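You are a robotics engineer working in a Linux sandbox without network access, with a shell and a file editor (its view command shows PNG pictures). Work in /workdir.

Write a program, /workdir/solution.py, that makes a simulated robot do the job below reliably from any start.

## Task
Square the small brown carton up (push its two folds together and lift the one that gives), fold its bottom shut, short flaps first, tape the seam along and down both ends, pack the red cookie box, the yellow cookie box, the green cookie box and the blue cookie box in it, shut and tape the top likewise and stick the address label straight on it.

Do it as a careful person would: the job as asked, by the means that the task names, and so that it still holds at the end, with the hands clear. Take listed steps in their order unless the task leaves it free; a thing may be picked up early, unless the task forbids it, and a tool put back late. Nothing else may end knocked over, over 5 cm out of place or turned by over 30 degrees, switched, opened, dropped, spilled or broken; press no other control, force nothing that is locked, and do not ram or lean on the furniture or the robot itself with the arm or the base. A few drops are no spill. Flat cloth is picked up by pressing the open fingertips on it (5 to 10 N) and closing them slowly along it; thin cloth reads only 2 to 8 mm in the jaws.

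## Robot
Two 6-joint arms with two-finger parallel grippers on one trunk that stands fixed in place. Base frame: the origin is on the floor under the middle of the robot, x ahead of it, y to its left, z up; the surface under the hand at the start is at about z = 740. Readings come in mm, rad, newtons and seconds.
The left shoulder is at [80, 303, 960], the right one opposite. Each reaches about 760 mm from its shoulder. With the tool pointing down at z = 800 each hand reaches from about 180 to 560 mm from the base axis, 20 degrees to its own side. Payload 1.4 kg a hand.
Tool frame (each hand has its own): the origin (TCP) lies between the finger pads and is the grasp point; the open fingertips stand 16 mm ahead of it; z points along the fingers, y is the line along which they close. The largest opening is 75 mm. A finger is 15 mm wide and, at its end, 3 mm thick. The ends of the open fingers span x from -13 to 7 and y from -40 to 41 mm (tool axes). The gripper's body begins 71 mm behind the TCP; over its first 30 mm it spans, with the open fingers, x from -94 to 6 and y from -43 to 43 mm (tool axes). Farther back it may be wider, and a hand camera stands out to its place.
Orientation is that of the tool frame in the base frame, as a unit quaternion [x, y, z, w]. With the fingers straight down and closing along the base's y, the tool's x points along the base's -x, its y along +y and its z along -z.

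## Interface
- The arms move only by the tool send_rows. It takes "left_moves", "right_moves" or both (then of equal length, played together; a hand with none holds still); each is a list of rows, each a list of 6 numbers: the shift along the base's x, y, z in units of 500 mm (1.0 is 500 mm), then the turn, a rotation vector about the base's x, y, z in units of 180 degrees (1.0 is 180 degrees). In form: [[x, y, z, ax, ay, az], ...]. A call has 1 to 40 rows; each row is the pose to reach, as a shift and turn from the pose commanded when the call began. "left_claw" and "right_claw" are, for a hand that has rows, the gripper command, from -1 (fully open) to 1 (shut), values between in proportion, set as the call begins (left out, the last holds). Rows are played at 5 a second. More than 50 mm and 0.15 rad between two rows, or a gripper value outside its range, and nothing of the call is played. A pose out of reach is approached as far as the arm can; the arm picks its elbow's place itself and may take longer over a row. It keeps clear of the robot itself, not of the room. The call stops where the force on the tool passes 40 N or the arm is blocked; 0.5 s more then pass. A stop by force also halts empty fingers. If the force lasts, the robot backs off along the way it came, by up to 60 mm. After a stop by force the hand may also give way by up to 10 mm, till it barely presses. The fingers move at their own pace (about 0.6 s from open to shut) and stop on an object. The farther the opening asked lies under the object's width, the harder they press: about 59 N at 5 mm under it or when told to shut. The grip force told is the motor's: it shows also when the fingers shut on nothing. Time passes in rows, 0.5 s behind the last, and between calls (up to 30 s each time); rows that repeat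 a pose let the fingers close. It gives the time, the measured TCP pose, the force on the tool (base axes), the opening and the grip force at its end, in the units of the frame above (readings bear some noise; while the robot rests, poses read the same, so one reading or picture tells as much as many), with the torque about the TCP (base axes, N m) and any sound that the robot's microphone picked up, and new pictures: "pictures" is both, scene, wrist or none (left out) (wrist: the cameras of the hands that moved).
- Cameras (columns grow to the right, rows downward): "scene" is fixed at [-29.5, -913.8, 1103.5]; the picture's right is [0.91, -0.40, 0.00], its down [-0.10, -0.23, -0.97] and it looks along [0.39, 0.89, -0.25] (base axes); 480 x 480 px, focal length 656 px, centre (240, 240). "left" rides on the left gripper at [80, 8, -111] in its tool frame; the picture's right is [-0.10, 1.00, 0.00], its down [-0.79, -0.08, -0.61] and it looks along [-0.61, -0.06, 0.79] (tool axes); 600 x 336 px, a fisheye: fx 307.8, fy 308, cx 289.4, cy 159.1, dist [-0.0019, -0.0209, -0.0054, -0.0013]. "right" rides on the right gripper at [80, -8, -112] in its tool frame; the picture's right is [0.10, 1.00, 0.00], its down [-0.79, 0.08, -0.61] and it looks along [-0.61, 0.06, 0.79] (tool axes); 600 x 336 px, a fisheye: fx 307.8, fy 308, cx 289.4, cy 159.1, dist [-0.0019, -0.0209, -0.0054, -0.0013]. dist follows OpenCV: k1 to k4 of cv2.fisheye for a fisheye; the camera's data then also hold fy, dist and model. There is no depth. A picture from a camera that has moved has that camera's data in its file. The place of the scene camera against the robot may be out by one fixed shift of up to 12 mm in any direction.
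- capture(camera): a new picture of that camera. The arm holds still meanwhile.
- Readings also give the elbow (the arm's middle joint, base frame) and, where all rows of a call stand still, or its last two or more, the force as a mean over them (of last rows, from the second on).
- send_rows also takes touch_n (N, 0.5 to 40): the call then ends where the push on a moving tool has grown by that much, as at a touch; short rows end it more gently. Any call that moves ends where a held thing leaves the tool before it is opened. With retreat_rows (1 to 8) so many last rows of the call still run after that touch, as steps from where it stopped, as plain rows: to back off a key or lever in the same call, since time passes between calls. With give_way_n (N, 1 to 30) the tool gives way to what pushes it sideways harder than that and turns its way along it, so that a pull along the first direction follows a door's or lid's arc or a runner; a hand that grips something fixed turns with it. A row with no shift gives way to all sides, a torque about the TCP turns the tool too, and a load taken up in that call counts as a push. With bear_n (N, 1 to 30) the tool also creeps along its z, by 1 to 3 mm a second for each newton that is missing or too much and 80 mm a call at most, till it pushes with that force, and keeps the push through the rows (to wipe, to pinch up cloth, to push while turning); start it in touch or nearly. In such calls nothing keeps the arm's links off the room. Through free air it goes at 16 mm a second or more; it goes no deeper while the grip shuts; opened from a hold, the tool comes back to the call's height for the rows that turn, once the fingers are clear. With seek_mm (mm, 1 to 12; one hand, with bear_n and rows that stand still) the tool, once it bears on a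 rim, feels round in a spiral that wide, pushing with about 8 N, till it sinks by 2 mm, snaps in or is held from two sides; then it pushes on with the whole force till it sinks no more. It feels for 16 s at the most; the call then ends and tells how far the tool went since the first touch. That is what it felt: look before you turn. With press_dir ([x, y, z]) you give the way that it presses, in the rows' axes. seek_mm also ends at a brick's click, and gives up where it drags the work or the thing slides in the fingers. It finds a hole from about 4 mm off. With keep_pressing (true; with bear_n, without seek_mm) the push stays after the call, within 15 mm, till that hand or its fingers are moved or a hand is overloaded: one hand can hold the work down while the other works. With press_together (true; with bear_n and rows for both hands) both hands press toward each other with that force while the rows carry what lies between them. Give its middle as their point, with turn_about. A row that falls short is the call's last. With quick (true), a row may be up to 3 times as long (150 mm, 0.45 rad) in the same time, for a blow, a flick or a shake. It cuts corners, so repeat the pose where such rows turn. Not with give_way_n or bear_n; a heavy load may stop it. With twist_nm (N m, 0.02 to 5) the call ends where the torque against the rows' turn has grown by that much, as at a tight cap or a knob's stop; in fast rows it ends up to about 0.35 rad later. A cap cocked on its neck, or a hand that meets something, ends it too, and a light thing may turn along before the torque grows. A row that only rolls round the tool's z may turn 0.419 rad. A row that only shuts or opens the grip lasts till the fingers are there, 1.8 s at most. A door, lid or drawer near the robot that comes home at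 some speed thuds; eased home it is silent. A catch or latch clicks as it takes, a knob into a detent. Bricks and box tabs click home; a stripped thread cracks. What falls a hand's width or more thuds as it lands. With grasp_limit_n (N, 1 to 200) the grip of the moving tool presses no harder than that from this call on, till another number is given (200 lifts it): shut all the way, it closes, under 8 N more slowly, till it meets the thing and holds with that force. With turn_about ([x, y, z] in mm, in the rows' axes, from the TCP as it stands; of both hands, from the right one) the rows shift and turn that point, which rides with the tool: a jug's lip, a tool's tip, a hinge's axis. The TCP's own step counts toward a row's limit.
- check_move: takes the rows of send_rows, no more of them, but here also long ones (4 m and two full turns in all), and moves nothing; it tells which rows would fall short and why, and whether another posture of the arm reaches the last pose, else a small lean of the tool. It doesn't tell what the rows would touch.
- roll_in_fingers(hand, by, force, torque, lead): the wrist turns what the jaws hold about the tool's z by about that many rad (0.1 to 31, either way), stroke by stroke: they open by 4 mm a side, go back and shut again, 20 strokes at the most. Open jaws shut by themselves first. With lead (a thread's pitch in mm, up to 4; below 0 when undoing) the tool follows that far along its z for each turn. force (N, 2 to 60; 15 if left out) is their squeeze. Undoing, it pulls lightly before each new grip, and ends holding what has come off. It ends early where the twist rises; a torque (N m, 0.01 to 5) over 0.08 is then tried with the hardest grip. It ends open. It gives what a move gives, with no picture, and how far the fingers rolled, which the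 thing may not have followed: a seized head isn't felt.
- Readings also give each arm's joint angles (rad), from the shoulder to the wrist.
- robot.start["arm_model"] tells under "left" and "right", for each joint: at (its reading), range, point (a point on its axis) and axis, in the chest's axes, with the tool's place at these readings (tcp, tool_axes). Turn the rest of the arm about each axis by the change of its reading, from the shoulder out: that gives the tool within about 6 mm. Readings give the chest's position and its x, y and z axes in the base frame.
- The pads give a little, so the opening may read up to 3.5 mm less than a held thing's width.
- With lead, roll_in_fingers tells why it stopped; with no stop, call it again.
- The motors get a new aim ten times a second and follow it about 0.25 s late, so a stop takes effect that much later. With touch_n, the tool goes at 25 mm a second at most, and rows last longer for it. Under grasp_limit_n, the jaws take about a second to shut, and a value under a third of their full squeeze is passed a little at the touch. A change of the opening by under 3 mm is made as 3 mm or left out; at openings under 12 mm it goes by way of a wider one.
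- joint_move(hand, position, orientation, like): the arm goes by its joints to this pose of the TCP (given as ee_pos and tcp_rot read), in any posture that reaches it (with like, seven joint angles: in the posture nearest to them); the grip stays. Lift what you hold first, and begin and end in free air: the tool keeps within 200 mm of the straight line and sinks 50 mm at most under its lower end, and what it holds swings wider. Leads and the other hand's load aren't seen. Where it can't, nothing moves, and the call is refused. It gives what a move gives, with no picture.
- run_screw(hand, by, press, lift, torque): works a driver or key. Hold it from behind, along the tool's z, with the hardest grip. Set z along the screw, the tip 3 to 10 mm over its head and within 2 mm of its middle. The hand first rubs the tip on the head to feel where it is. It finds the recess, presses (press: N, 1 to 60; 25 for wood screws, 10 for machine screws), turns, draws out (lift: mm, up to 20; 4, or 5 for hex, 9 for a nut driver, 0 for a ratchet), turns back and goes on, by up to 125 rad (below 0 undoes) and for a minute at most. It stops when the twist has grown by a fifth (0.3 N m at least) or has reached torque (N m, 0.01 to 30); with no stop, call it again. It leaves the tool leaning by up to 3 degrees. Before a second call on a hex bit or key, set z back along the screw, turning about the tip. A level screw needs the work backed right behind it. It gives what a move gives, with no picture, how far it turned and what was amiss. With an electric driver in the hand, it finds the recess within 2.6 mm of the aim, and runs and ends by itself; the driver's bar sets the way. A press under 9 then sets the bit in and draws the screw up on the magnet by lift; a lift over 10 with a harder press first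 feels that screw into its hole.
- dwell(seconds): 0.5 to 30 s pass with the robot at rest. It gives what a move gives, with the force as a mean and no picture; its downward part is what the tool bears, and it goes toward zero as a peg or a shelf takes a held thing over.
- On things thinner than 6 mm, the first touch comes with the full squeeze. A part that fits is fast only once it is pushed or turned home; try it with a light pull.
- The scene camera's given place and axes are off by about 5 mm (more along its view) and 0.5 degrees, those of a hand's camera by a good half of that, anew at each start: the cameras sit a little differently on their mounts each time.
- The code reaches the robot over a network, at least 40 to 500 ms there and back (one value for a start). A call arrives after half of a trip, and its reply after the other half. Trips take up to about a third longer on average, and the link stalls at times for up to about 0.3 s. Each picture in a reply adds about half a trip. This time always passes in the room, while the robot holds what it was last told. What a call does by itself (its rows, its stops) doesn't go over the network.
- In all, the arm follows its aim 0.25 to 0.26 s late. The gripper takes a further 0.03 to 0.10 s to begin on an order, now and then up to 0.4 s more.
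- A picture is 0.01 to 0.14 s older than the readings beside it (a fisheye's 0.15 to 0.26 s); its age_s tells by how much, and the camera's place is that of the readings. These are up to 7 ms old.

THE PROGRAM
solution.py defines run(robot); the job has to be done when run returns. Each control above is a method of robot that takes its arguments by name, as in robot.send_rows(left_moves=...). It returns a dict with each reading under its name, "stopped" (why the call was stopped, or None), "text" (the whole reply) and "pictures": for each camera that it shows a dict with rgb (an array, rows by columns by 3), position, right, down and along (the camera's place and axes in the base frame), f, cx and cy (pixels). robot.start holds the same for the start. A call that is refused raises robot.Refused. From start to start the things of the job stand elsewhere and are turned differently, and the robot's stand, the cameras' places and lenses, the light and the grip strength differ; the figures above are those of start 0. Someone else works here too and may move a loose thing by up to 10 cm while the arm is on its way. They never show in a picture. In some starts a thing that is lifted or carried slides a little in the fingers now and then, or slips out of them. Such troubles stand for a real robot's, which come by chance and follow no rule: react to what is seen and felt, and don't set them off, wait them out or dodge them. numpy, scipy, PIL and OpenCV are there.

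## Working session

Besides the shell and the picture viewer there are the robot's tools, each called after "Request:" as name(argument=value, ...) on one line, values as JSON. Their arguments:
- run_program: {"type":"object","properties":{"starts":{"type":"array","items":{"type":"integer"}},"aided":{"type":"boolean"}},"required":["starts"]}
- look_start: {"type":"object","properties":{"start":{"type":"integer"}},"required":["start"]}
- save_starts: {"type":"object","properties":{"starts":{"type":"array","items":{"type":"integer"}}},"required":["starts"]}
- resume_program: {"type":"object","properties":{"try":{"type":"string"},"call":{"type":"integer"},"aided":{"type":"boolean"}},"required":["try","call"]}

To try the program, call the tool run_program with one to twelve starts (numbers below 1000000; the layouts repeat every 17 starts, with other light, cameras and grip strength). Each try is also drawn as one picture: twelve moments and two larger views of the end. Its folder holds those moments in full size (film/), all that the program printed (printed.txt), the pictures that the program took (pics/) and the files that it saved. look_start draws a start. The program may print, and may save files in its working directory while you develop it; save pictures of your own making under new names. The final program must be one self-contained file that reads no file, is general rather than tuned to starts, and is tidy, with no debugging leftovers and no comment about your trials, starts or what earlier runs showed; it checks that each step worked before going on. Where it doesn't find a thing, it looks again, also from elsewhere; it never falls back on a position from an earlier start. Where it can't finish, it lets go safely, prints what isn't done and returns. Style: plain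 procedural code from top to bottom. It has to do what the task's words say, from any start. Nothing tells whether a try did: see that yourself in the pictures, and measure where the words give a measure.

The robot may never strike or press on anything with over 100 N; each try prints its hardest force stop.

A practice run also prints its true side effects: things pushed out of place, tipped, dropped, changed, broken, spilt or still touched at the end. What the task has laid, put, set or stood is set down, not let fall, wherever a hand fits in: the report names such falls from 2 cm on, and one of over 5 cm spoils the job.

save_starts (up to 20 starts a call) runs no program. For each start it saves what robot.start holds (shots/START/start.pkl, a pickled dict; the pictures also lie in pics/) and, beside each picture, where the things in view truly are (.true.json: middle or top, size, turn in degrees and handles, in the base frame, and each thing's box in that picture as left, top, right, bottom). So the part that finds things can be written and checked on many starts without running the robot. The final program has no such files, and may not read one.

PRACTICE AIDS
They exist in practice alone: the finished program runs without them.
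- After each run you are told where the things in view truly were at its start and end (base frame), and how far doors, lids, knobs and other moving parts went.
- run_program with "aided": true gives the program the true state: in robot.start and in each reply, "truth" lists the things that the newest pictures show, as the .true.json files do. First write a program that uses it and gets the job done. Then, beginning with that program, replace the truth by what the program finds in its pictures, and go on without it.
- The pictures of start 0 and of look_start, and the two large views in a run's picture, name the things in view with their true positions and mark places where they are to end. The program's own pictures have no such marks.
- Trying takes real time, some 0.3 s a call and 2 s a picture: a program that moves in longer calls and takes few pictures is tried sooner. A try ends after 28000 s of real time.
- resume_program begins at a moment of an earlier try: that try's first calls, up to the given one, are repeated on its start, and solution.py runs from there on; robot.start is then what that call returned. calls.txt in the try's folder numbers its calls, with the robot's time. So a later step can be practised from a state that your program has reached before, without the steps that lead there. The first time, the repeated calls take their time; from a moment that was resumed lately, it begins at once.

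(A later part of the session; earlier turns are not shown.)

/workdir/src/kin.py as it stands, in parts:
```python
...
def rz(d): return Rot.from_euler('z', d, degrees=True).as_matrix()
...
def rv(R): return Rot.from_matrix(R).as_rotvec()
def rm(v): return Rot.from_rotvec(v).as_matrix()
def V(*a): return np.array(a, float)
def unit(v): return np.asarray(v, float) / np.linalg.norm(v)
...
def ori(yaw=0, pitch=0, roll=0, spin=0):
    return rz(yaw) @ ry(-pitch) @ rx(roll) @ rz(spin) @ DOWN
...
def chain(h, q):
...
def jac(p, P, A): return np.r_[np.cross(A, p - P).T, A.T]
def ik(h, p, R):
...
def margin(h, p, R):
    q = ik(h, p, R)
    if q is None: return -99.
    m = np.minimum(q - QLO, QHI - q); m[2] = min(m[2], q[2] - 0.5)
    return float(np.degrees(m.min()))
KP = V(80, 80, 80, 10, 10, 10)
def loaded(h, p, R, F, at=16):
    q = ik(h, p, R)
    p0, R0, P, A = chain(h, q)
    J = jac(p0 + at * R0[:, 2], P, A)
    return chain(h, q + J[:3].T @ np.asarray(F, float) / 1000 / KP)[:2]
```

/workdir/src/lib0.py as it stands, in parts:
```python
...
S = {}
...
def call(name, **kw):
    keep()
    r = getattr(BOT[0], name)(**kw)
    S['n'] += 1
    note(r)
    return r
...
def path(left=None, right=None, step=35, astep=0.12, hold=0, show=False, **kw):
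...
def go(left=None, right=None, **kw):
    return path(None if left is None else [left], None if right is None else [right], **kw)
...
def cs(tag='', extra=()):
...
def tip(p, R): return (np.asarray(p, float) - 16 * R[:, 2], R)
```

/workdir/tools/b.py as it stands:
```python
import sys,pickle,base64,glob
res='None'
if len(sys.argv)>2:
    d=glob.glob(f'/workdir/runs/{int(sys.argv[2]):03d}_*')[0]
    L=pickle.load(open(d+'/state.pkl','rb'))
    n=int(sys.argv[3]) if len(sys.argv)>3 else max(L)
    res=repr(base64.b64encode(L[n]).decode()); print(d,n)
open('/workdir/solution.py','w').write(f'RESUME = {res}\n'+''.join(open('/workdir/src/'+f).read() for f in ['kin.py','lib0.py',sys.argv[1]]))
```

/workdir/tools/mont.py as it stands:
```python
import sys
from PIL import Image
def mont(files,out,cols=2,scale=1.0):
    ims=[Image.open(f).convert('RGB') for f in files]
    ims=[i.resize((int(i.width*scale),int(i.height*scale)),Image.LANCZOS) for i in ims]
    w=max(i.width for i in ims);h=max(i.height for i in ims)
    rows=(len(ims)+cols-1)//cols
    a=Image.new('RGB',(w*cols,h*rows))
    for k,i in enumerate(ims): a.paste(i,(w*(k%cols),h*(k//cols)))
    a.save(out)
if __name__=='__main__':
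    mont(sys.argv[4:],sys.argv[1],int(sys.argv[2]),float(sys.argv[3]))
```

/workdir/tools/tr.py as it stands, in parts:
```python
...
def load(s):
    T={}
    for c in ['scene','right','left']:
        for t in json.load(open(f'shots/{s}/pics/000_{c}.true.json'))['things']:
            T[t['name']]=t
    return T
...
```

```bash
cd /workdir; cat > src/p1.py <<'E'
def main():
    c=V(353,88,741); a=-100
    u=rz(a)@V(1,0,0)
    A=c-100*u; B=c+250*u; H=c+100*u
    A[2]=B[2]=H[2]=740
    RL=ori(a+90,0,-35); RR=ori(a+90,0,0)
    def at(th,F,ro=0,out=0,**k):
        t=np.radians(th); RR=ori(a+90,0,ro)
        Bp=H+(u*np.cos(t)+Z*np.sin(t))*150; d=unit(A-Bp)
        go(left=loaded('left',*tip(A-0*u+Z*-6,RL),F*u),right=loaded('right',*tip(Bp+(5+out)*u-8*Z,RR),F*d),hold=2,step=15,**k); cs('cmd %d'%th)
    for th,F in ((35,5),(45,4),(60,3),(75,3),(90,3)): at(th,F,0 if th<70 else -10,show=th in(60,90),pictures='both' if th==90 else 'none')
    for th in (80,70,60,50): at(th,0,-10,show=th==50)
    for th in (75,90,105,120): at(th,3,-10 if th<100 else -25,show=th==120)
    for th in (110,100,90,80,70): at(th,0,-25 if th>95 else -10,show=th==70)
    go(right=tip(H+u*120+Z*142,RR),step=10,hold=2,pictures='scene'); cs()
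    call('dwell',seconds=20); cs()
E
python3 tools/b.py p1.py 8 6
```

```text
/workdir/runs/008_start0 6
```

Request:
resume_program(try="008_start0", call=6, aided=true)

```text
start 0: the program crashed; ended at 27 s after 11 calls; force stops 0; side effects: post carton right is still touched; post carton left is still touched; picture: runs/009_start0/film.png
truly, at the start (base frame, mm): small brown carton middle [350.0, 84.0, 741.0], turned -99.0 degrees; red cookie box middle [305.0, 311.0, 759.0], turned -77.0 degrees; small brown carton inside top [306.0, 91.0, 818.0], turned -99.0 degrees; yellow cookie box middle [413.0, 425.0, 759.0], turned -144.0 degrees; green cookie box middle [437.0, 292.0, 759.0], turned -54.0 degrees; blue cookie box middle [534.0, 454.0, 759.0], turned 179.0 degrees; address label middle [371.0, -434.0, 815.0], turned -90.0 degrees; small brown carton back bottom flap middle [239.0, -50.0, 750.0], turned to 0.0 degrees (shut 90.0, open 0.0); small brown carton back wall middle [326.0, -64.0, 750.0], turned to 178.0 degrees (shut 90.0, open 0.0); small brown carton right wall middle [322.0, -89.0, 744.0], turned to 2.0 degrees (shut 90.0, open 0.0); small brown carton front bottom flap middle [263.0, 98.0, 741.0], turned to 0.0 degrees (shut 90.0, open 0.0); small brown carton left bottom flap middle [271.0, 122.0, 748.0], turned to 0.0 degrees (shut 90.0, open 0.0); small brown carton left wall middle [354.0, 108.0, 748.0], turned to 2.0 degrees (shut 90.0, open 0.0); small brown carton back top flap middle [413.0, -78.0, 750.0], turned to 0.0 degrees (shut 90.0, open 0.0); small brown carton right top flap middle [405.0, -103.0, 744.0], turned to -0.0 degrees (shut 90.0, open 0.0); small brown carton front top flap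 middle [437.0, 70.0, 741.0], turned to 0.0 degrees (shut 90.0, open 0.0)
truly, at the end (base frame, mm): small brown carton middle [353.0, 87.0, 747.0], turned -100.0 degrees; red cookie box middle [305.0, 311.0, 759.0], turned -77.0 degrees; yellow cookie box middle [413.0, 425.0, 759.0], turned -144.0 degrees; green cookie box middle [437.0, 292.0, 759.0], turned -54.0 degrees; blue cookie box middle [534.0, 454.0, 759.0], turned 179.0 degrees; address label middle [371.0, -434.0, 815.0], turned -90.0 degrees; small brown carton left wall middle [374.0, 200.0, 819.0], turned to 98.3 degrees (shut 90.0, open 0.0); small brown carton right wall middle [338.0, 0.0, 826.0], turned to 98.3 degrees (shut 90.0, open 0.0); small brown carton left bottom flap middle [291.0, 215.0, 820.0], turned to 0.0 degrees (shut 90.0, open 0.0); small brown carton left top flap middle [457.0, 185.0, 819.0], turned to 0.0 degrees (shut 90.0, open 0.0); small brown carton right bottom flap middle [255.0, 16.0, 827.0], turned to -0.0 degrees (shut 90.0, open 0.0); small brown carton back wall middle [359.0, 113.0, 898.0], turned to 81.7 degrees (shut 90.0, open 0.0); small brown carton right top flap middle [421.0, -15.0, 825.0], turned to -0.0 degrees (shut 90.0, open 0.0); small brown carton back bottom flap middle [273.0, 129.0, 899.0], turned to 0.0 degrees (shut 90.0, open 0.0); small brown carton back top flap middle [446.0, 98.0, 897.0], turned to 0.0 degrees (shut 90.0, open 0.0); small brown carton front bottom flap middle [266.0, 103.0, 748.0], turned to 0.0 degrees (shut 90.0, open 0.0)
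truly, parts that move: small brown carton back bottom flap turns from 90 (shut) to 0 (open) degrees: 0 at the start, 0 to 0 on the way, 0 at the end; small brown carton back wall turns from 90 (shut) to 0 (open) degrees: 178 at the start, 81.2 to 178 on the way, 81.7 at the end; small brown carton right wall turns from 90 (shut) to 0 (open) degrees: 2 at the start, 2 to 98.8 on the way, 98.3 at the end; small brown carton front bottom flap turns from 90 (shut) to 0 (open) degrees: 0 at the start, 0 to 0 on the way, 0 at the end; small brown carton left bottom flap turns from 90 (shut) to 0 (open) degrees: 0 at the start, 0 to 0 on the way, 0 at the end; small brown carton left wall turns from 90 (shut) to 0 (open) degrees: 2 at the start, 2 to 98.8 on the way, 98.3 at the end; small brown carton back top flap turns from 90 (shut) to 0 (open) degrees: 0 at the start, 0 to 0 on the way, 0 at the end; small brown carton right top flap turns from 90 (shut) to 0 (open) degrees: -0 at the start, -0 to -0 on the way, -0 at the end
#7 cmd 35 c [351, 89, 741] y-101 t0 th=30.3 
#8 cmd 45 c [351, 89, 742] y-101 t0 th=40 
#9 l at [372.7 195.8 753.9] err [ 4.8 10.6  2.3] [ 1.5 -0.9  0.8] F [0.9 4.5 3.5] op 0.0
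#9 r at [318.4 -99.4 881. ] err [-10.3 -24.7   3.2] [-4.8  1.8  0.3] F [-1.8 -6.2  4.3] op 0.0
#9 cmd 60 c [352, 89, 742] y-101 t0 th=59.1 
#10 cmd 75 c [352, 88, 743] y-101 t1 th=83.3 
#11 l at [372.7 195.7 754. ] err [ 4.8 10.5  2.4] [ 1.5 -0.9  0.8] F [0.4 3.3 4.3] op 0.0
#11 r at [340.5  -7.  896. ] err [-0.5 -9.6  3.1] [-1.4  0.1  0.4] F [-2.8 -3.7  0.5] op 0.0
#11 cmd 90 c [353, 88, 745] y-100 t0 th=98.8 
#12 cmd 80 c [350, 88, 744] y-102 t0 th=87.5 
#13 cmd 70 c [350, 88, 742] y-102 t0 th=78.1 
#14 cmd 60 c [350, 88, 742] y-102 t0 th=67 
#15 l at [373.2 196.3 753.6] err [1.2 0.8 6.5] [-0.9  0.2  0.8] F [-0.9  2.2  3.5] op 0.0
#15 r at [ 312.9 -111.6  863.3] err [-5.6 -4.   0.6] [-1.5  1.7  0.1] F [ 0.4 -0.2  0.8] op 0.0
#15 cmd 50 c [351, 89, 742] y-102 t0 th=56 
#16 cmd 75 c [354, 87, 744] y-100 t0 th=84.8 
#17 cmd 90 c [353, 87, 747] y-100 t2 th=98.3 
calls 17
Traceback (most recent call last):
  File "solution.py", line 85, in run
    try: main()
         ~~~~^^
  File "solution.py", line 169, in main
    for th in (75,90,105,120): at(th,3,-10 if th<100 else -25,show=th==120)
                               ~~^^^^^^^^^^^^^^^^^^^^^^^^^^^^^^^^^^^^^^^^^^
  File "solution.py", line 166, in at
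    go(left=loaded('left',*tip(A-0*u+Z*-6,RL),F*u),right=loaded('right',*tip(Bp+(5+out)*u-8*Z,RR),F*d),hold=2,step=15,**k); cs('cmd %d'%th)
                                                         ~~~~~~^^^^^^^^^^^^^^^^^^^^^^^^^^^^^^^^^^^^^^^
  File "solution.py", line 64, in loaded
    p0, R0, P, A = chain(h, q)
                   ~~~~~^^^^^^
  File "solution.py", line 27, in chain
    ang = (g * q[0], q[1], q[2] - np.pi / 2, q[3], -g * (q[4] - np.pi / 2), g * q[5])
               ~^^^
TypeError: 'NoneType' object is not subscriptable
```

```bash
cd /workdir; cat > src/p1.py <<'E'
def main():
    c=V(353,88,741); a=-100
    u=rz(a)@V(1,0,0)
    A=c-100*u; B=c+250*u; H=c+100*u
    A[2]=B[2]=H[2]=740
    RL=ori(a+90,0,-35); RR=ori(a+90,0,0)
    def at(th,r,ro=0,**k):
        t=np.radians(th); RR=ori(a+90,15,ro)
        Bp=H+(u*np.cos(t)+Z*np.sin(t))*r
        go(right=tip(Bp+5*u,RR),hold=2,step=15,**k); cs('cmd %d'%th)
    go(right=tip(H+u*60+Z*150,RR),hold=2); cs()
    go(right=tip(H+u*150+Z*150,RR),hold=2,pictures='scene'); cs()
    call('dwell',seconds=20); cs()
    go(right=tip(H+u*170+Z*100,RR),hold=2); cs()
    go(right=tip(H+u*170+Z*60,ori(a+90,15,35)),hold=2); cs()
    at(40,135,35); at(60,135,35,show=True); at(90,130,30,show=True,pictures='both')
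    at(105,130,30,show=True)
    at(120,130,30,show=True,pictures='both')
E
python3 tools/b.py p1.py 9 11
```

```text
/workdir/runs/009_start0 11
```

Request:
resume_program(try="009_start0", call=11, aided=true)

```text
start 0: the program ran to its end; ended at 53 s after 10 calls; force stops 0; side effects: post carton right is still touched; post carton left is still touched; post carton left top is still touched; picture: runs/010_start0/film.png
truly, at the start (base frame, mm): small brown carton middle [350.0, 84.0, 741.0], turned -99.0 degrees; red cookie box middle [305.0, 311.0, 759.0], turned -77.0 degrees; small brown carton inside top [306.0, 91.0, 818.0], turned -99.0 degrees; yellow cookie box middle [413.0, 425.0, 759.0], turned -144.0 degrees; green cookie box middle [437.0, 292.0, 759.0], turned -54.0 degrees; blue cookie box middle [534.0, 454.0, 759.0], turned 179.0 degrees; address label middle [371.0, -434.0, 815.0], turned -90.0 degrees; small brown carton back bottom flap middle [239.0, -50.0, 750.0], turned to 0.0 degrees (shut 90.0, open 0.0); small brown carton back wall middle [326.0, -64.0, 750.0], turned to 178.0 degrees (shut 90.0, open 0.0); small brown carton right wall middle [322.0, -89.0, 744.0], turned to 2.0 degrees (shut 90.0, open 0.0); small brown carton front bottom flap middle [263.0, 98.0, 741.0], turned to 0.0 degrees (shut 90.0, open 0.0); small brown carton left bottom flap middle [271.0, 122.0, 748.0], turned to 0.0 degrees (shut 90.0, open 0.0); small brown carton left wall middle [354.0, 108.0, 748.0], turned to 2.0 degrees (shut 90.0, open 0.0); small brown carton back top flap middle [413.0, -78.0, 750.0], turned to 0.0 degrees (shut 90.0, open 0.0); small brown carton right top flap middle [405.0, -103.0,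 744.0], turned to -0.0 degrees (shut 90.0, open 0.0); small brown carton front top flap middle [437.0, 70.0, 741.0], turned to 0.0 degrees (shut 90.0, open 0.0)
truly, at the end (base frame, mm): small brown carton middle [336.0, 57.0, 751.0], turned -105.0 degrees; red cookie box middle [305.0, 311.0, 759.0], turned -77.0 degrees; small brown carton inside top [291.0, 61.0, 828.0], turned -105.0 degrees; green cookie box middle [437.0, 292.0, 759.0], turned -54.0 degrees; blue cookie box middle [534.0, 454.0, 759.0], turned 179.0 degrees; address label middle [371.0, -434.0, 815.0], turned -90.0 degrees; small brown carton right wall middle [322.0, 2.0, 805.0], turned to 131.3 degrees (shut 90.0, open 0.0); small brown carton left wall middle [373.0, 197.0, 823.0], turned to 131.3 degrees (shut 90.0, open 0.0); small brown carton right bottom flap middle [240.0, 23.0, 805.0], turned to -0.0 degrees (shut 90.0, open 0.0); small brown carton right top flap middle [404.0, -20.0, 805.0], turned to -0.0 degrees (shut 90.0, open 0.0); small brown carton left top flap middle [454.0, 175.0, 823.0], turned to 1.0 degrees (shut 90.0, open 0.0); small brown carton left bottom flap middle [291.0, 218.0, 823.0], turned to 0.0 degrees (shut 90.0, open 0.0); small brown carton back wall middle [358.0, 141.0, 876.0], turned to 48.7 degrees (shut 90.0, open 0.0); small brown carton front bottom flap middle [251.0, 79.0, 752.0], turned to 0.4 degrees (shut 90.0, open 0.0); small brown carton front top flap middle [421.0, 35.0, 751.0], turned to 0.1 degrees (shut 90.0, open 0.0); small brown carton back bottom flap middle [273.0, 163.0, 876.0], turned to 0.0 degrees (shut 90.0, open 0.0)
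truly, parts that move: small brown carton back bottom flap turns from 90 (shut) to 0 (open) degrees: 0 at the start, 0 to 0 on the way, 0 at the end; small brown carton back wall turns from 90 (shut) to 0 (open) degrees: 178 at the start, 48.7 to 178 on the way, 48.7 at the end; small brown carton right wall turns from 90 (shut) to 0 (open) degrees: 2 at the start, 2 to 131.3 on the way, 131.3 at the end; small brown carton front bottom flap turns from 90 (shut) to 0 (open) degrees: 0 at the start, 0 to 0.4 on the way, 0.4 at the end; small brown carton left bottom flap turns from 90 (shut) to 0 (open) degrees: 0 at the start, 0 to 0 on the way, 0 at the end; small brown carton left wall turns from 90 (shut) to 0 (open) degrees: 2 at the start, 2 to 131.3 on the way, 131.3 at the end; small brown carton back top flap turns from 90 (shut) to 0 (open) degrees: 0 at the start, 0 to 0 on the way, 0 at the end; small brown carton right top flap turns from 90 (shut) to 0 (open) degrees: -0 at the start, -0 to -0 on the way, -0 at the end
#12  c [352, 88, 752] y-101 t5 th=68.3 
#13  c [351, 82, 741] y-101 t0 th=37.7 
#14  c [351, 82, 741] y-101 t0 th=37.7 
#15  c [351, 82, 741] y-101 t0 th=37.7 
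#16  c [351, 82, 741] y-101 t0 th=37.7 
#17 cmd 40 c [351, 82, 742] y-101 t0 th=45.5 
#18 r at [314.3 -94.3 863.7] err [-3.8 -4.  -5.9] [-0.5  0.9 -0. ] F [ 0.8 -0.7 -1. ] op 0.0
#18 cmd 60 c [351, 82, 743] y-101 t1 th=62.7 
#19 r at [328.3 -28.7 881.7] err [-1.5 -6.  -1.7] [-0.5  0.3  0.3] F [-1.  -2.2  0.2] op 0.0
#19 cmd 90 c [352, 81, 751] y-101 t4 th=89.5 
#20 r at [327.1 -11.4 866.2] err [ -8.6 -21.9 -12.8] [-4.1  2.2 -0.2] F [-2.  -6.   0.3] op 0.0
#20 cmd 105 c [349, 81, 747] y-102 t2 th=100.4 
#21 r at [325.5   9.3 845.5] err [-15.6 -32.1 -20.5] [-6.6  3.9 -0.2] F [-2.9 -5.   0.6] op 0.0
#21 cmd 120 c [336, 57, 751] y-105 t6 th=131.3 Lt=1 
calls 21
```

```bash
cd /workdir
cat > src/p1.py <<'E'
CAM = {'left': (V(80, 8, -111), V(-0.61, -0.06, 0.79)), 'right': (V(80, -8, -112), V(-0.61, 0.06, 0.79))}
def main():
    c=V(*S['T']['c']['centre']); a=S['T']['c']['yaw']
    u=rz(a)@V(1,0,0); M=c+75*u
    rng=np.random.default_rng(1)
    park={'left':(V(250,450,980),ori(30,10)),'right':(V(250,-450,980),ori(-30,10))}
    out=[]
    go(left=park['left'])
    for h in ('right','left'):
        n=0
        while n<14:
            g=1 if h=='right' else -1
            R=ori(g*rng.uniform(-60,130),rng.uniform(-25,35),rng.uniform(-30,30))
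            d=R@unit(V(-0.42,0,0.9)); cam=M+rng.normal(0,15,3)*V(1,1,0)-d*rng.uniform(270,380)
            p=cam-R@CAM[h][0]
            if margin(h,p,R)<6 or p[2]<860 or p[0]>480 or cam[2]<950 or p[0]<200 or cam[0]<120: continue
            p0,R0=S['cmd'][h]
            if min(margin(h,p0+(p-p0)*t,rm(rv(R@R0.T)*t)@R0) for t in np.linspace(0,1,12))<3: continue
            r=go(**{h:(p,R)},hold=3,step=45,astep=0.145,pictures='wrist'); n+=1
            out.append((h,r['pictures'][h],S['last']))
        go(**{h:park[h]},step=45,astep=0.145)
    pickle.dump((out,S['T']),open('cal.pkl','wb'))
E
python3 tools/b.py p1.py
```

```text
(no output)
```

Request:
run_program(starts=[1,3], aided=true)

```text
start 1: the program ran to its end; ended at 83 s after 31 calls; force stops 0; side effects: none; picture: runs/011_start1/film.png
truly, at the start (base frame, mm): small brown carton middle [412.0, 87.0, 741.0], turned -90.0 degrees; red cookie box middle [355.0, 397.0, 759.0], turned 170.0 degrees; small brown carton inside top [368.0, 88.0, 818.0], turned -90.0 degrees; yellow cookie box middle [361.0, 302.0, 759.0], turned 106.0 degrees; green cookie box middle [568.0, 343.0, 759.0], turned 70.0 degrees; blue cookie box middle [588.0, 241.0, 759.0], turned -162.0 degrees; address label middle [493.0, -393.0, 815.0], turned -90.0 degrees; small brown carton back bottom flap middle [323.0, -62.0, 750.0], turned to 0.0 degrees (shut 90.0, open 0.0); small brown carton front bottom flap middle [324.0, 88.0, 741.0], turned to 0.0 degrees (shut 90.0, open 0.0); small brown carton back wall middle [411.0, -63.0, 750.0], turned to 178.0 degrees (shut 90.0, open 0.0); small brown carton left bottom flap middle [328.0, 113.0, 748.0], turned to 0.0 degrees (shut 90.0, open 0.0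); small brown carton left wall middle [412.0, 112.0, 748.0], turned to 2.0 degrees (shut 90.0, open 0.0); small brown carton back top flap middle [499.0, -63.0, 750.0], turned to 0.0 degrees (shut 90.0, open 0.0); small brown carton front top flap middle [500.0, 87.0, 741.0], turned to 0.0 degrees (shut 90.0, open 0.0); small brown carton left top flap middle [497.0, 112.0, 748.0], turned to 0.0 degrees (shut 90.0, open 0.0); red tape gun middle [418.0, -269.0, 769.0], turned 10.0 degrees
truly, at the end (base frame, mm): red cookie box middle [355.0, 397.0, 759.0], turned 170.0 degrees; small brown carton inside top [368.0, 88.0, 818.0], turned -90.0 degrees; yellow cookie box middle [361.0, 302.0, 759.0], turned 106.0 degrees; green cookie box middle [568.0, 343.0, 759.0], turned 70.0 degrees; blue cookie box middle [588.0, 241.0, 759.0], turned -162.0 degrees; address label middle [493.0, -393.0, 815.0], turned -90.0 degrees; red tape gun middle [418.0, -269.0, 769.0], turned 10.0 degrees; label feeder middle [519.0, -394.0, 777.0], turned -90.0 degrees; small brown carton left bottom flap middle [328.0, 113.0, 748.0], turned to 0.0 degrees (shut 90.0, open 0.0); small brown carton front bottom flap middle [324.0, 88.0, 741.0], turned to 0.0 degrees (shut 90.0, open 0.0); small brown carton left wall middle [412.0, 112.0, 748.0], turned to 2.0 degrees (shut 90.0, open 0.0); small brown carton right bottom flap middle [326.0, -87.0, 744.0], turned to -0.0 degrees (shut 90.0, open 0.0)
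truly, parts that move: small brown carton back bottom flap turns from 90 (shut) to 0 (open) degrees: 0 at the start, 0 to 0 on the way, 0 at the end; small brown carton front bottom flap turns from 90 (shut) to 0 (open) degrees: 0 at the start, 0 to 0 on the way, 0 at the end; small brown carton back wall turns from 90 (shut) to 0 (open) degrees: 178 at the start, 178 to 178 on the way, 178 at the end; small brown carton left bottom flap turns from 90 (shut) to 0 (open) degrees: 0 at the start, 0 to 0 on the way, 0 at the end; small brown carton left wall turns from 90 (shut) to 0 (open) degrees: 2 at the start, 2 to 2 on the way, 2 at the end; small brown carton back top flap turns from 90 (shut) to 0 (open) degrees: 0 at the start, 0 to 0 on the way, 0 at the end; small brown carton front top flap turns from 90 (shut) to 0 (open) degrees: 0 at the start, 0 to 0 on the way, 0 at the end; small brown carton left top flap turns from 90 (shut) to 0 (open) degrees: 0 at the start, 0 to 0 on the way, 0 at the end
calls 31

start 3: the program ran to its end; ended at 91 s after 31 calls; force stops 0; side effects: none; picture: runs/011_start3/film.png
truly, at the start (base frame, mm): small brown carton middle [326.0, 75.0, 741.0], turned -86.0 degrees; red cookie box middle [322.0, 368.0, 759.0], turned -81.0 degrees; small brown carton inside top [281.0, 72.0, 818.0], turned -86.0 degrees; yellow cookie box middle [338.0, 258.0, 759.0], turned -169.0 degrees; green cookie box middle [434.0, 375.0, 759.0], turned -44.0 degrees; blue cookie box middle [499.0, 221.0, 759.0], turned -153.0 degrees; address label middle [442.0, -398.0, 815.0], turned -86.0 degrees; small brown carton back bottom flap middle [248.0, -80.0, 750.0], turned to 0.0 degrees (shut 90.0, open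 0.0); small brown carton back wall middle [336.0, -75.0, 750.0], turned to 178.0 degrees (shut 90.0, open 0.0); small brown carton front bottom flap middle [238.0, 69.0, 741.0], turned to 0.0 degrees (shut 90.0, open 0.0); small brown carton left bottom flap middle [240.0, 95.0, 748.0], turned to 0.0 degrees (shut 90.0, open 0.0); small brown carton left wall middle [324.0, 100.0, 748.0], turned to 2.0 degrees (shut 90.0, open 0.0); small brown carton right bottom flap middle [253.0, -105.0, 744.0], turned to -0.0 degrees (shut 90.0, open 0.0); small brown carton right wall middle [337.0, -100.0, 744.0], turned to 2.0 degrees (shut 90.0, open 0.0); small brown carton back top flap middle [423.0, -69.0, 750.0], turned to 0.0 degrees (shut 90.0, open 0.0); small brown carton front top flap middle [414.0, 81.0, 741.0], turned to 0.0 degrees (shut 90.0, open 0.0)
truly, at the end (base frame, mm): red cookie box middle [322.0, 368.0, 759.0], turned -81.0 degrees; small brown carton inside top [281.0, 72.0, 818.0], turned -86.0 degrees; yellow cookie box middle [338.0, 258.0, 759.0], turned -169.0 degrees; green cookie box middle [434.0, 375.0, 759.0], turned -44.0 degrees; blue cookie box middle [499.0, 221.0, 759.0], turned -153.0 degrees; address label middle [442.0, -398.0, 815.0], turned -86.0 degrees; red tape gun middle [358.0, -280.0, 769.0], turned 14.0 degrees; label feeder middle [468.0, -397.0, 777.0], turned -86.0 degrees; small brown carton right bottom flap middle [253.0, -105.0, 744.0], turned to -0.0 degrees (shut 90.0, open 0.0); small brown carton left bottom flap middle [240.0, 95.0, 748.0], turned to 0.0 degrees (shut 90.0, open 0.0); small brown carton right wall middle [337.0, -100.0, 744.0], turned to 2.0 degrees (shut 90.0, open 0.0); small brown carton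 left wall middle [324.0, 100.0, 748.0], turned to 2.0 degrees (shut 90.0, open 0.0); small brown carton back bottom flap middle [248.0, -80.0, 750.0], turned to 0.0 degrees (shut 90.0, open 0.0); small brown carton back wall middle [336.0, -75.0, 750.0], turned to 178.0 degrees (shut 90.0, open 0.0); small brown carton left top flap middle [409.0, 106.0, 748.0], turned to 0.0 degrees (shut 90.0, open 0.0); small brown carton front bottom flap middle [238.0, 69.0, 741.0], turned to 0.0 degrees (shut 90.0, open 0.0)
truly, parts that move: small brown carton back bottom flap turns from 90 (shut) to 0 (open) degrees: 0 at the start, 0 to 0 on the way, 0 at the end; small brown carton back wall turns from 90 (shut) to 0 (open) degrees: 178 at the start, 178 to 178 on the way, 178 at the end; small brown carton front bottom flap turns from 90 (shut) to 0 (open) degrees: 0 at the start, 0 to 0 on the way, 0 at the end; small brown carton left bottom flap turns from 90 (shut) to 0 (open) degrees: 0 at the start, 0 to 0 on the way, 0 at the end; small brown carton left wall turns from 90 (shut) to 0 (open) degrees: 2 at the start, 2 to 2 on the way, 2 at the end; small brown carton right bottom flap turns from 90 (shut) to 0 (open) degrees: -0 at the start, -0 to -0 on the way, -0 at the end; small brown carton right wall turns from 90 (shut) to 0 (open) degrees: 2 at the start, 2 to 2 on the way, 2 at the end; small brown carton back top flap turns from 90 (shut) to 0 (open) degrees: 0 at the start, 0 to 0 on the way, 0 at the end
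calls 31
```

```bash
cd /workdir; cat > tools/cal1.py <<'E'
import sys,pickle; sys.path.insert(0,'/workdir/src')
from kin import *
from scipy.optimize import least_squares
from scipy.ndimage import map_coordinates, gaussian_filter, gaussian_filter1d
def campose(c): 
    R=np.array([c['right'],c['down'],c['along']]).T; U,_,W=np.linalg.svd(R); return np.array(c['position'],float),U@W
def proj(c,P,p,R):
    X=(P-p)@R
    if 'dist' in c:
        r=np.hypot(X[:,0],X[:,1])+1e-9; th=np.arctan2(r,X[:,2]); k=c['dist']
        d=th*(1+k[0]*th**2+k[1]*th**4+k[2]*th**6+k[3]*th**8)
        return np.c_[c['cx']+c['f']*d*X[:,0]/r,c['cy']+c['fy']*d*X[:,1]/r]
    return np.c_[c['cx']+c['f']*X[:,0]/X[:,2],c['cy']+c['f']*X[:,1]/X[:,2]]
def flat_edges():
    E=[]
    zt=lambda u: 6+5.2*min(1,(u+100)/150)
    for s in (1,-1):
        E+=[((-95,122*s,zt(-95)),(44,122*s,zt(44)),(0,s)),((56,125*s,11.2),(245,125*s,11.2),(0,s)),((-97,55*s,6),(-97,118*s,6),(-1,0)),((247,55*s,11.2),(247,120*s,11.2),(1,0))]
    E+=[((-100,-45,6),(-100,45,6),(-1,0)),((250,-45,11.2),(250,45,11.2),(1,0))]
    P=[];T=[];N=[]
    for a,b,n in E:
        a=V(*a);b=V(*b)
        for t in np.linspace(0,1,int(np.linalg.norm(b-a)/6)): P.append(a+(b-a)*t);T.append(unit(b-a));N.append(V(*n,0))
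    return np.array(P),np.array(T),np.array(N)
def fit(c,P,T,N,tcp):
    im=c['rgb'].astype(float); br=gaussian_filter(im.sum(2),1)
    ch=gaussian_filter((im[...,0]-im[...,2]),0.7)
    p0,R0=campose(c); x=np.zeros(6)
    def pose(x): r=rm(np.radians(x[3:])); return tcp+x[:3]+r@(p0-tcp),r@R0
    for rad in (35,20,10,5,4):
        u=proj(c,P,*pose(x)); t=proj(c,P+T,*pose(x))-u; t/=np.linalg.norm(t,axis=1)[:,None]; n=np.c_[t[:,1],-t[:,0]]
        n*=np.sign(((proj(c,P+N,*pose(x))-u)*n).sum(1))[:,None]
        s=np.arange(-rad-3,rad+3.01,0.5); Q=u[:,None]+n[:,None]*s[None,:,None]
        f=map_coordinates(ch,[Q[...,1]-.5,Q[...,0]-.5],order=1,cval=np.nan); b=map_coordinates(br,[Q[...,1]-.5,Q[...,0]-.5],order=1,cval=0)
        g=np.nan_to_num(f[:,:-6]-f[:,6:]); g[(b[:,6:]<170)]=0
        k=g.argmax(1); ok=g.max(1)>15
        kk=np.clip(k,2,g.shape[1]-3); w=np.stack([g[np.arange(len(g)),kk+j] for j in range(-2,3)],1); w=np.maximum(w-w.min(1,keepdims=True),1e-6)
        off=s[3:-3][kk]+0.5*(w*np.arange(-2,3)).sum(1)/w.sum(1)
        tgt=u+n*off[:,None]
        r=least_squares(lambda x:np.r_[((proj(c,P[ok],*pose(x))-tgt[ok])*n[ok]).sum(1),x[:3]/(20 if rad<15 else 3)],x,loss='cauchy',f_scale=max(rad/6,0.5)); x=r.x
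    cov=np.sqrt(np.diag(np.linalg.inv(r.jac.T@r.jac)))*0.5
    return x,np.median(np.abs(r.fun)),ok.sum(),cov,tgt[ok],proj(c,P,*pose(x))
if __name__=='__main__':
  for d in sys.argv[1:]:
    out,TT=pickle.load(open(d+'/cal.pkl','rb'))
    P,T,N=flat_edges(); Rz=rz(TT['c']['yaw']); P=P@Rz.T+V(*TT['c']['centre'][:2],740);T=T@Rz.T;N=N@Rz.T
    res=[];ims=[]
    for h,c,r in out:
        x,e,n,cov,tg,u=fit(c,P,T,N,V(*r[h+'_ee_pos']))
        Rt=Rot.from_quat(r[h+'_tcp_rot']).as_matrix()
        print(h[0],x[:3],x[3:],'tool',Rt.T@x[3:],'e%.2f n%d sd%.1f'%(e,n,cov[:3].max()),np.degrees(np.delete(r[h+'_joint angles'],2)).round())
        res.append((h,c,r,x,cov,n,e))
        im=c['rgb'].copy()
        for q in u: cv2.circle(im,(int(q[0]),int(q[1])),1,(0,255,0),-1)
        ims.append(im)
    pickle.dump(res,open(d+'/calfit.pkl','wb'))
    cv2.imwrite('/workdir/view/a.png',np.vstack([np.hstack(ims[i:i+2]) for i in (0,2,14)])[...,::-1])
E
python3 tools/cal1.py runs/011_start1 runs/011_start3
```

```text
r [ 3.1  2.8 -7.6] [-0.3 -2.2  2.1] tool [-0.1 -0.9 -2.9] e0.20 n149 sd0.5 [ 27.   9. 124.  28.  69.  37.]
r [ 15.4 -70.1  -1.8] [4.2 0.3 6.4] tool [-3.9 -5.  -4.3] e0.22 n140 sd2.1 [ 36.  -8. 131.  30.  84. -36.]
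r [ 3.9  1.6 -5.7] [-0.3 -1.7  1.6] tool [-0.7 -0.8 -2.1] e0.13 n129 sd0.7 [ 45.   6. 115.  34.  88.  75.]
r [ 1.6  2.8 -6.8] [-0.1 -1.9  1.6] tool [-0.  -1.5 -2. ] e0.18 n143 sd0.6 [ 49.   7. 112.  41.  93.  35.]
r [ 2.8  0.5 -6. ] [-0.1 -1.6  1.8] tool [-0.8 -1.2 -1.9] e0.13 n132 sd0.6 [ 54.  11. 112.  38. 103.  61.]
r [ 2.2  6.4 -7.1] [-0.5 -1.9  1.5] tool [ 1.  -0.8 -2.1] e0.29 n134 sd0.6 [ 25.  18. 105.  46.  70.  -1.]
r [-0.6  9.3 -7.9] [-0.1 -2.4  2.3] tool [ 1.3  0.8 -2.9] e0.13 n114 sd1.1 [ 21.  44.  66.  76.  64. -70.]
r [  0.5  15.2 -10.2] [-0.9 -2.1  1. ] tool [ 2.   0.3 -1.4] e0.18 n106 sd1.9 [ 55.   9. 109.  46. 104. -32.]
r [-0.1  8.1 -6.6] [-0.3 -1.9  1.9] tool [ 1.4  0.1 -2.3] e0.16 n101 sd1.2 [ 36.  21. 100.  45.  84. -55.]
r [  2.3  19.4 -11.5] [-1.5 -2.2  0.2] tool [ 2.6  0.4 -0.8] e0.17 n90 sd1.6 [ 54.  25. 102.  39. 107. -15.]
r [ 15.3 -55.4   9.7] [6.  3.7 6.6] tool [-4.2 -7.3 -4.9] e0.26 n107 sd2.3 [ 60.  36.  75.  70. 113. -17.]
r [-0.4  8.7 -5.8] [-0.6 -2.   2.4] tool [ 0.5  1.1 -2.9] e0.27 n136 sd0.6 [  20.   27.   84.   63.   69. -100.]
r [ 3.2  2.  -8.3] [-0.2 -1.1  1.8] tool [-1.  -0.7 -1.7] e0.14 n130 sd0.8 [ 56.  40.  58.  77. 104.  97.]
r [  1.2  27.6 -10.9] [-1.8 -2.4 -0. ] tool [ 2.8  0.4 -1. ] e0.16 n105 sd2.0 [ 53.   7. 118.  34. 106. -14.]
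l [-2.   5.  -7.2] [-0.2  1.5  1.2] tool [ 1.3 -0.6 -1.3] e0.22 n118 sd0.7 [ 42.  17. 100.  48.  97. -79.]
l [ 0.6  0.4 -2.7] [0.5 1.2 1.1] tool [ 0.5  1.1 -1.3] e0.14 n114 sd0.5 [38. 36. 79. 61. 85. -8.]
l [ 4.6  1.5 -4.1] [1.1 1.3 1.6] tool [-0.9  1.7 -1.2] e0.12 n115 sd0.7 [ 50.  33.  76.  69. 101.  37.]
l [ 2.5  1.3 -3.3] [0.5 1.4 1. ] tool [ 0.4  1.5 -0.9] e0.15 n125 sd1.1 [46. 26. 78. 73. 93.  7.]
l [ 6.5  4.4 -3.5] [0.6 2.1 0.8] tool [-1.6  1.4 -0.8] e0.16 n113 sd0.8 [40. 38. 73. 66. 90. 69.]
l [ 3.   1.4 -3.8] [1.  1.3 1.5] tool [-1.   1.3 -1.5] e0.11 n101 sd0.9 [42. 31. 73. 68. 91. 35.]
l [ 1.6 -0.3 -2.7] [0.6 1.5 1. ] tool [-0.4  1.4 -1.2] e0.15 n129 sd0.5 [ 36.   9. 114.  37.  84.  17.]
l [12.9  4.3 -5.6] [1.3 2.  1.8] tool [-2.7  0.9 -1. ] e0.20 n124 sd0.7 [ 54.  48.  58.  76. 108.  90.]
l [ 60.4 257.1 -10.7] [-18.3  11.  -18.3] tool [ 18.4 -19.1   9.5] e0.37 n110 sd1.2 [ 58.  17. 108.  43. 111. -14.]
l [ 0.8 -0.2 -2.5] [0.7 1.4 1. ] tool [-0.5  1.3 -1.2] e0.15 n113 sd0.7 [ 36.  21. 101.  40.  85.  16.]
l [ 1.   3.3 -5.3] [-0.2  1.6  0.8] tool [ 1.4  0.5 -1.1] e0.15 n101 sd1.1 [ 38.  16. 113.  32.  91. -36.]
l [ 3.5 -0.3 -1.8] [0.5 1.1 1.2] tool [-0.   0.7 -1.6] e0.12 n90 sd0.7 [28. 52. 55. 76. 68. 21.]
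l [ 1.3  0.1 -3.6] [0.7 1.3 1.4] tool [-0.7  1.3 -1.4] e0.19 n145 sd0.6 [ 44.  -6. 131.  28.  93.  19.]
l [ 2.2 -0.6 -2. ] [0.8 1.4 1.1] tool [-0.7  1.4 -1.2] e0.13 n122 sd0.9 [38. 15. 92. 62. 87. 28.]
r [ 3.1 -6.  -4.6] [-2.2  0.8 -2.8] tool [ 2.5 -0.8  2.6] e0.16 n107 sd0.5 [ 34.  -8. 141.  25.  71.  43.]
r [ 5.1 -3.7  0.8] [-1.7  1.3 -3.8] tool [0.9 2.8 3.2] e0.22 n127 sd1.2 [ 47. -25. 142.  34.  90. -26.]
r [ 3.9 -3.4 -2. ] [-2.7  1.1 -3. ] tool [2.4 1.2 3.2] e0.25 n133 sd0.8 [ 30.   2. 125.  42.  70.   3.]
r [ 2.  -2.9 -0.7] [-3.2  1.3 -1.7] tool [-0.4  2.6  2.8] e0.14 n111 sd1.2 [ 24.  25.  96.  63.  63. -67.]
r [ 17.4 -53.   10.4] [2.3 1.8 0.8] tool [-2.1 -2.3  0.3] e0.19 n124 sd2.3 [ 67.  -1. 119.  49. 107. -20.]
r [ 2.2 -5.6 -1.1] [-2.1  0.2 -2.5] tool [0.2 2.4 2.2] e0.11 n91 sd1.7 [ 43.   6. 119.  41.  86. -48.]
r [ 9.3 -1.4 -2.3] [-1.1 -1.1 -2.6] tool [1.9 1.4 1.9] e0.09 n84 sd4.2 [ 64.  15. 116.  38. 109.  -5.]
r [ 144.1 -262.8  -59.3] [29.1 15.  21. ] tool [-18.4 -31.7 -13.1] e0.33 n103 sd2.0 [ 69.  27.  90.  69. 112.  -7.]
r [ 4.8 -2.9 -2.9] [-3.4  0.5 -1.7] tool [ 2.7 -0.5  2.7] e0.14 n97 sd0.7 [28. 33. 81. 74. 68. 34.]
r [ 0.3 -2.9 -2. ] [-3.1  1.6 -1.9] tool [-2.2  2.2  2.5] e0.22 n136 sd0.6 [ 23.  11. 106.  57.  69. -96.]
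r [11.3 -4.2 -2.8] [-2.  -1.9 -2.9] tool [ 0.9 -3.1  2.4] e0.14 n125 sd1.1 [ 65.  27.  78.  71. 105. 107.]
r [4.4 4.1 8. ] [-2.4  0.2 -4.6] tool [2.  3.6 3.1] e0.23 n124 sd1.2 [ 65.  -4. 129.  38. 110.  -1.]
r [ 5.2 -2.2 -0.3] [-2.5 -0.9 -3. ] tool [2.6 1.4 2.6] e0.17 n112 sd1.0 [54. 25. 97. 53. 96.  7.]
r [ 9.4 -4.8 -1.6] [-2.4  0.1 -2.8] tool [2.6 0.4 2.5] e0.24 n115 sd0.9 [ 51.  10. 105.  54.  89.  36.]
l [-3.  -9.1 -4.7] [-2.2 -1.2  0.7] tool [ 0.9 -2.2 -0.9] e0.15 n108 sd1.9 [56. 15. 92. 70. 94. 18.]
l [-1.6 -7.  -2.7] [-2.3 -0.7  0. ] tool [ 2.3  0.4 -0.1] e0.16 n105 sd0.8 [49. 26. 90. 59. 91. 78.]
l [-3.4 -8.9 -3.6] [-1.9 -1.2  0.7] tool [ 1.6 -1.5 -0.8] e0.12 n116 sd0.8 [52. 21. 89. 63. 92. 45.]
l [ -6.8 -10.2   0.1] [-1.6 -1.8  0.5] tool [ 0.8 -2.3 -0.3] e0.13 n126 sd0.6 [ 49.  -2. 126.  35.  89.  28.]
l [-2.2 -5.4 -3.6] [-2.2 -1.3 -0.1] tool [2.5 0.  0.4] e0.18 n109 sd1.0 [42. 30. 77. 70. 81. 72.]
l [-0.6 -8.1 -5.4] [-2.7  0.   0.5] tool [ 2.   1.6 -1. ] e0.18 n111 sd0.6 [ 63.  40.  72.  73. 107.  99.]
l [-10.8  54.1  15.6] [-6.7  2.5 -3.9] tool [ 5.  -6.4  0.9] e0.17 n98 sd3.6 [ 72.  13. 112.  48. 114.   1.]
l [-3.3 -7.8 -0.8] [-1.7 -1.6  0.2] tool [ 1.  -2.2 -0.1] e0.15 n118 sd0.8 [ 45.  11. 115.  36.  88.  25.]
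l [-2.5 -9.2 -0.8] [-2.1 -1.6  0.5] tool [-1.1 -2.3 -0.8] e0.12 n87 sd1.7 [ 49.   5. 125.  31.  95. -25.]
l [-3.5 -6.6 -5. ] [-1.4 -2.1  0.3] tool [ 1.1 -2.2  0.7] e0.17 n104 sd0.6 [35. 35. 86. 60. 68. 28.]
l [-2.9 -8.7 -2.2] [-2.  -1.3  0.5] tool [ 1.7 -1.7 -0.5] e0.13 n128 sd0.9 [ 48.   5. 104.  59.  88.  39.]
l [-5.6 -7.3 -2.5] [-2.1 -2.9  0.7] tool [-3.6 -0.6 -0.1] e0.23 n121 sd0.8 [ 37.  23.  83.  71.  80. -80.]
l [-3.5 -7.4 -2.7] [-2.5 -2.   0.6] tool [-2.6 -1.8 -0.8] e0.20 n116 sd0.9 [ 46.  10. 104.  56.  93. -59.]
l [-3.2 -6.1 -3.1] [-1.5 -2.   0.2] tool [ 1.3 -2.   0.8] e0.16 n118 sd0.6 [ 33.  13. 106.  54.  68.  32.]
```

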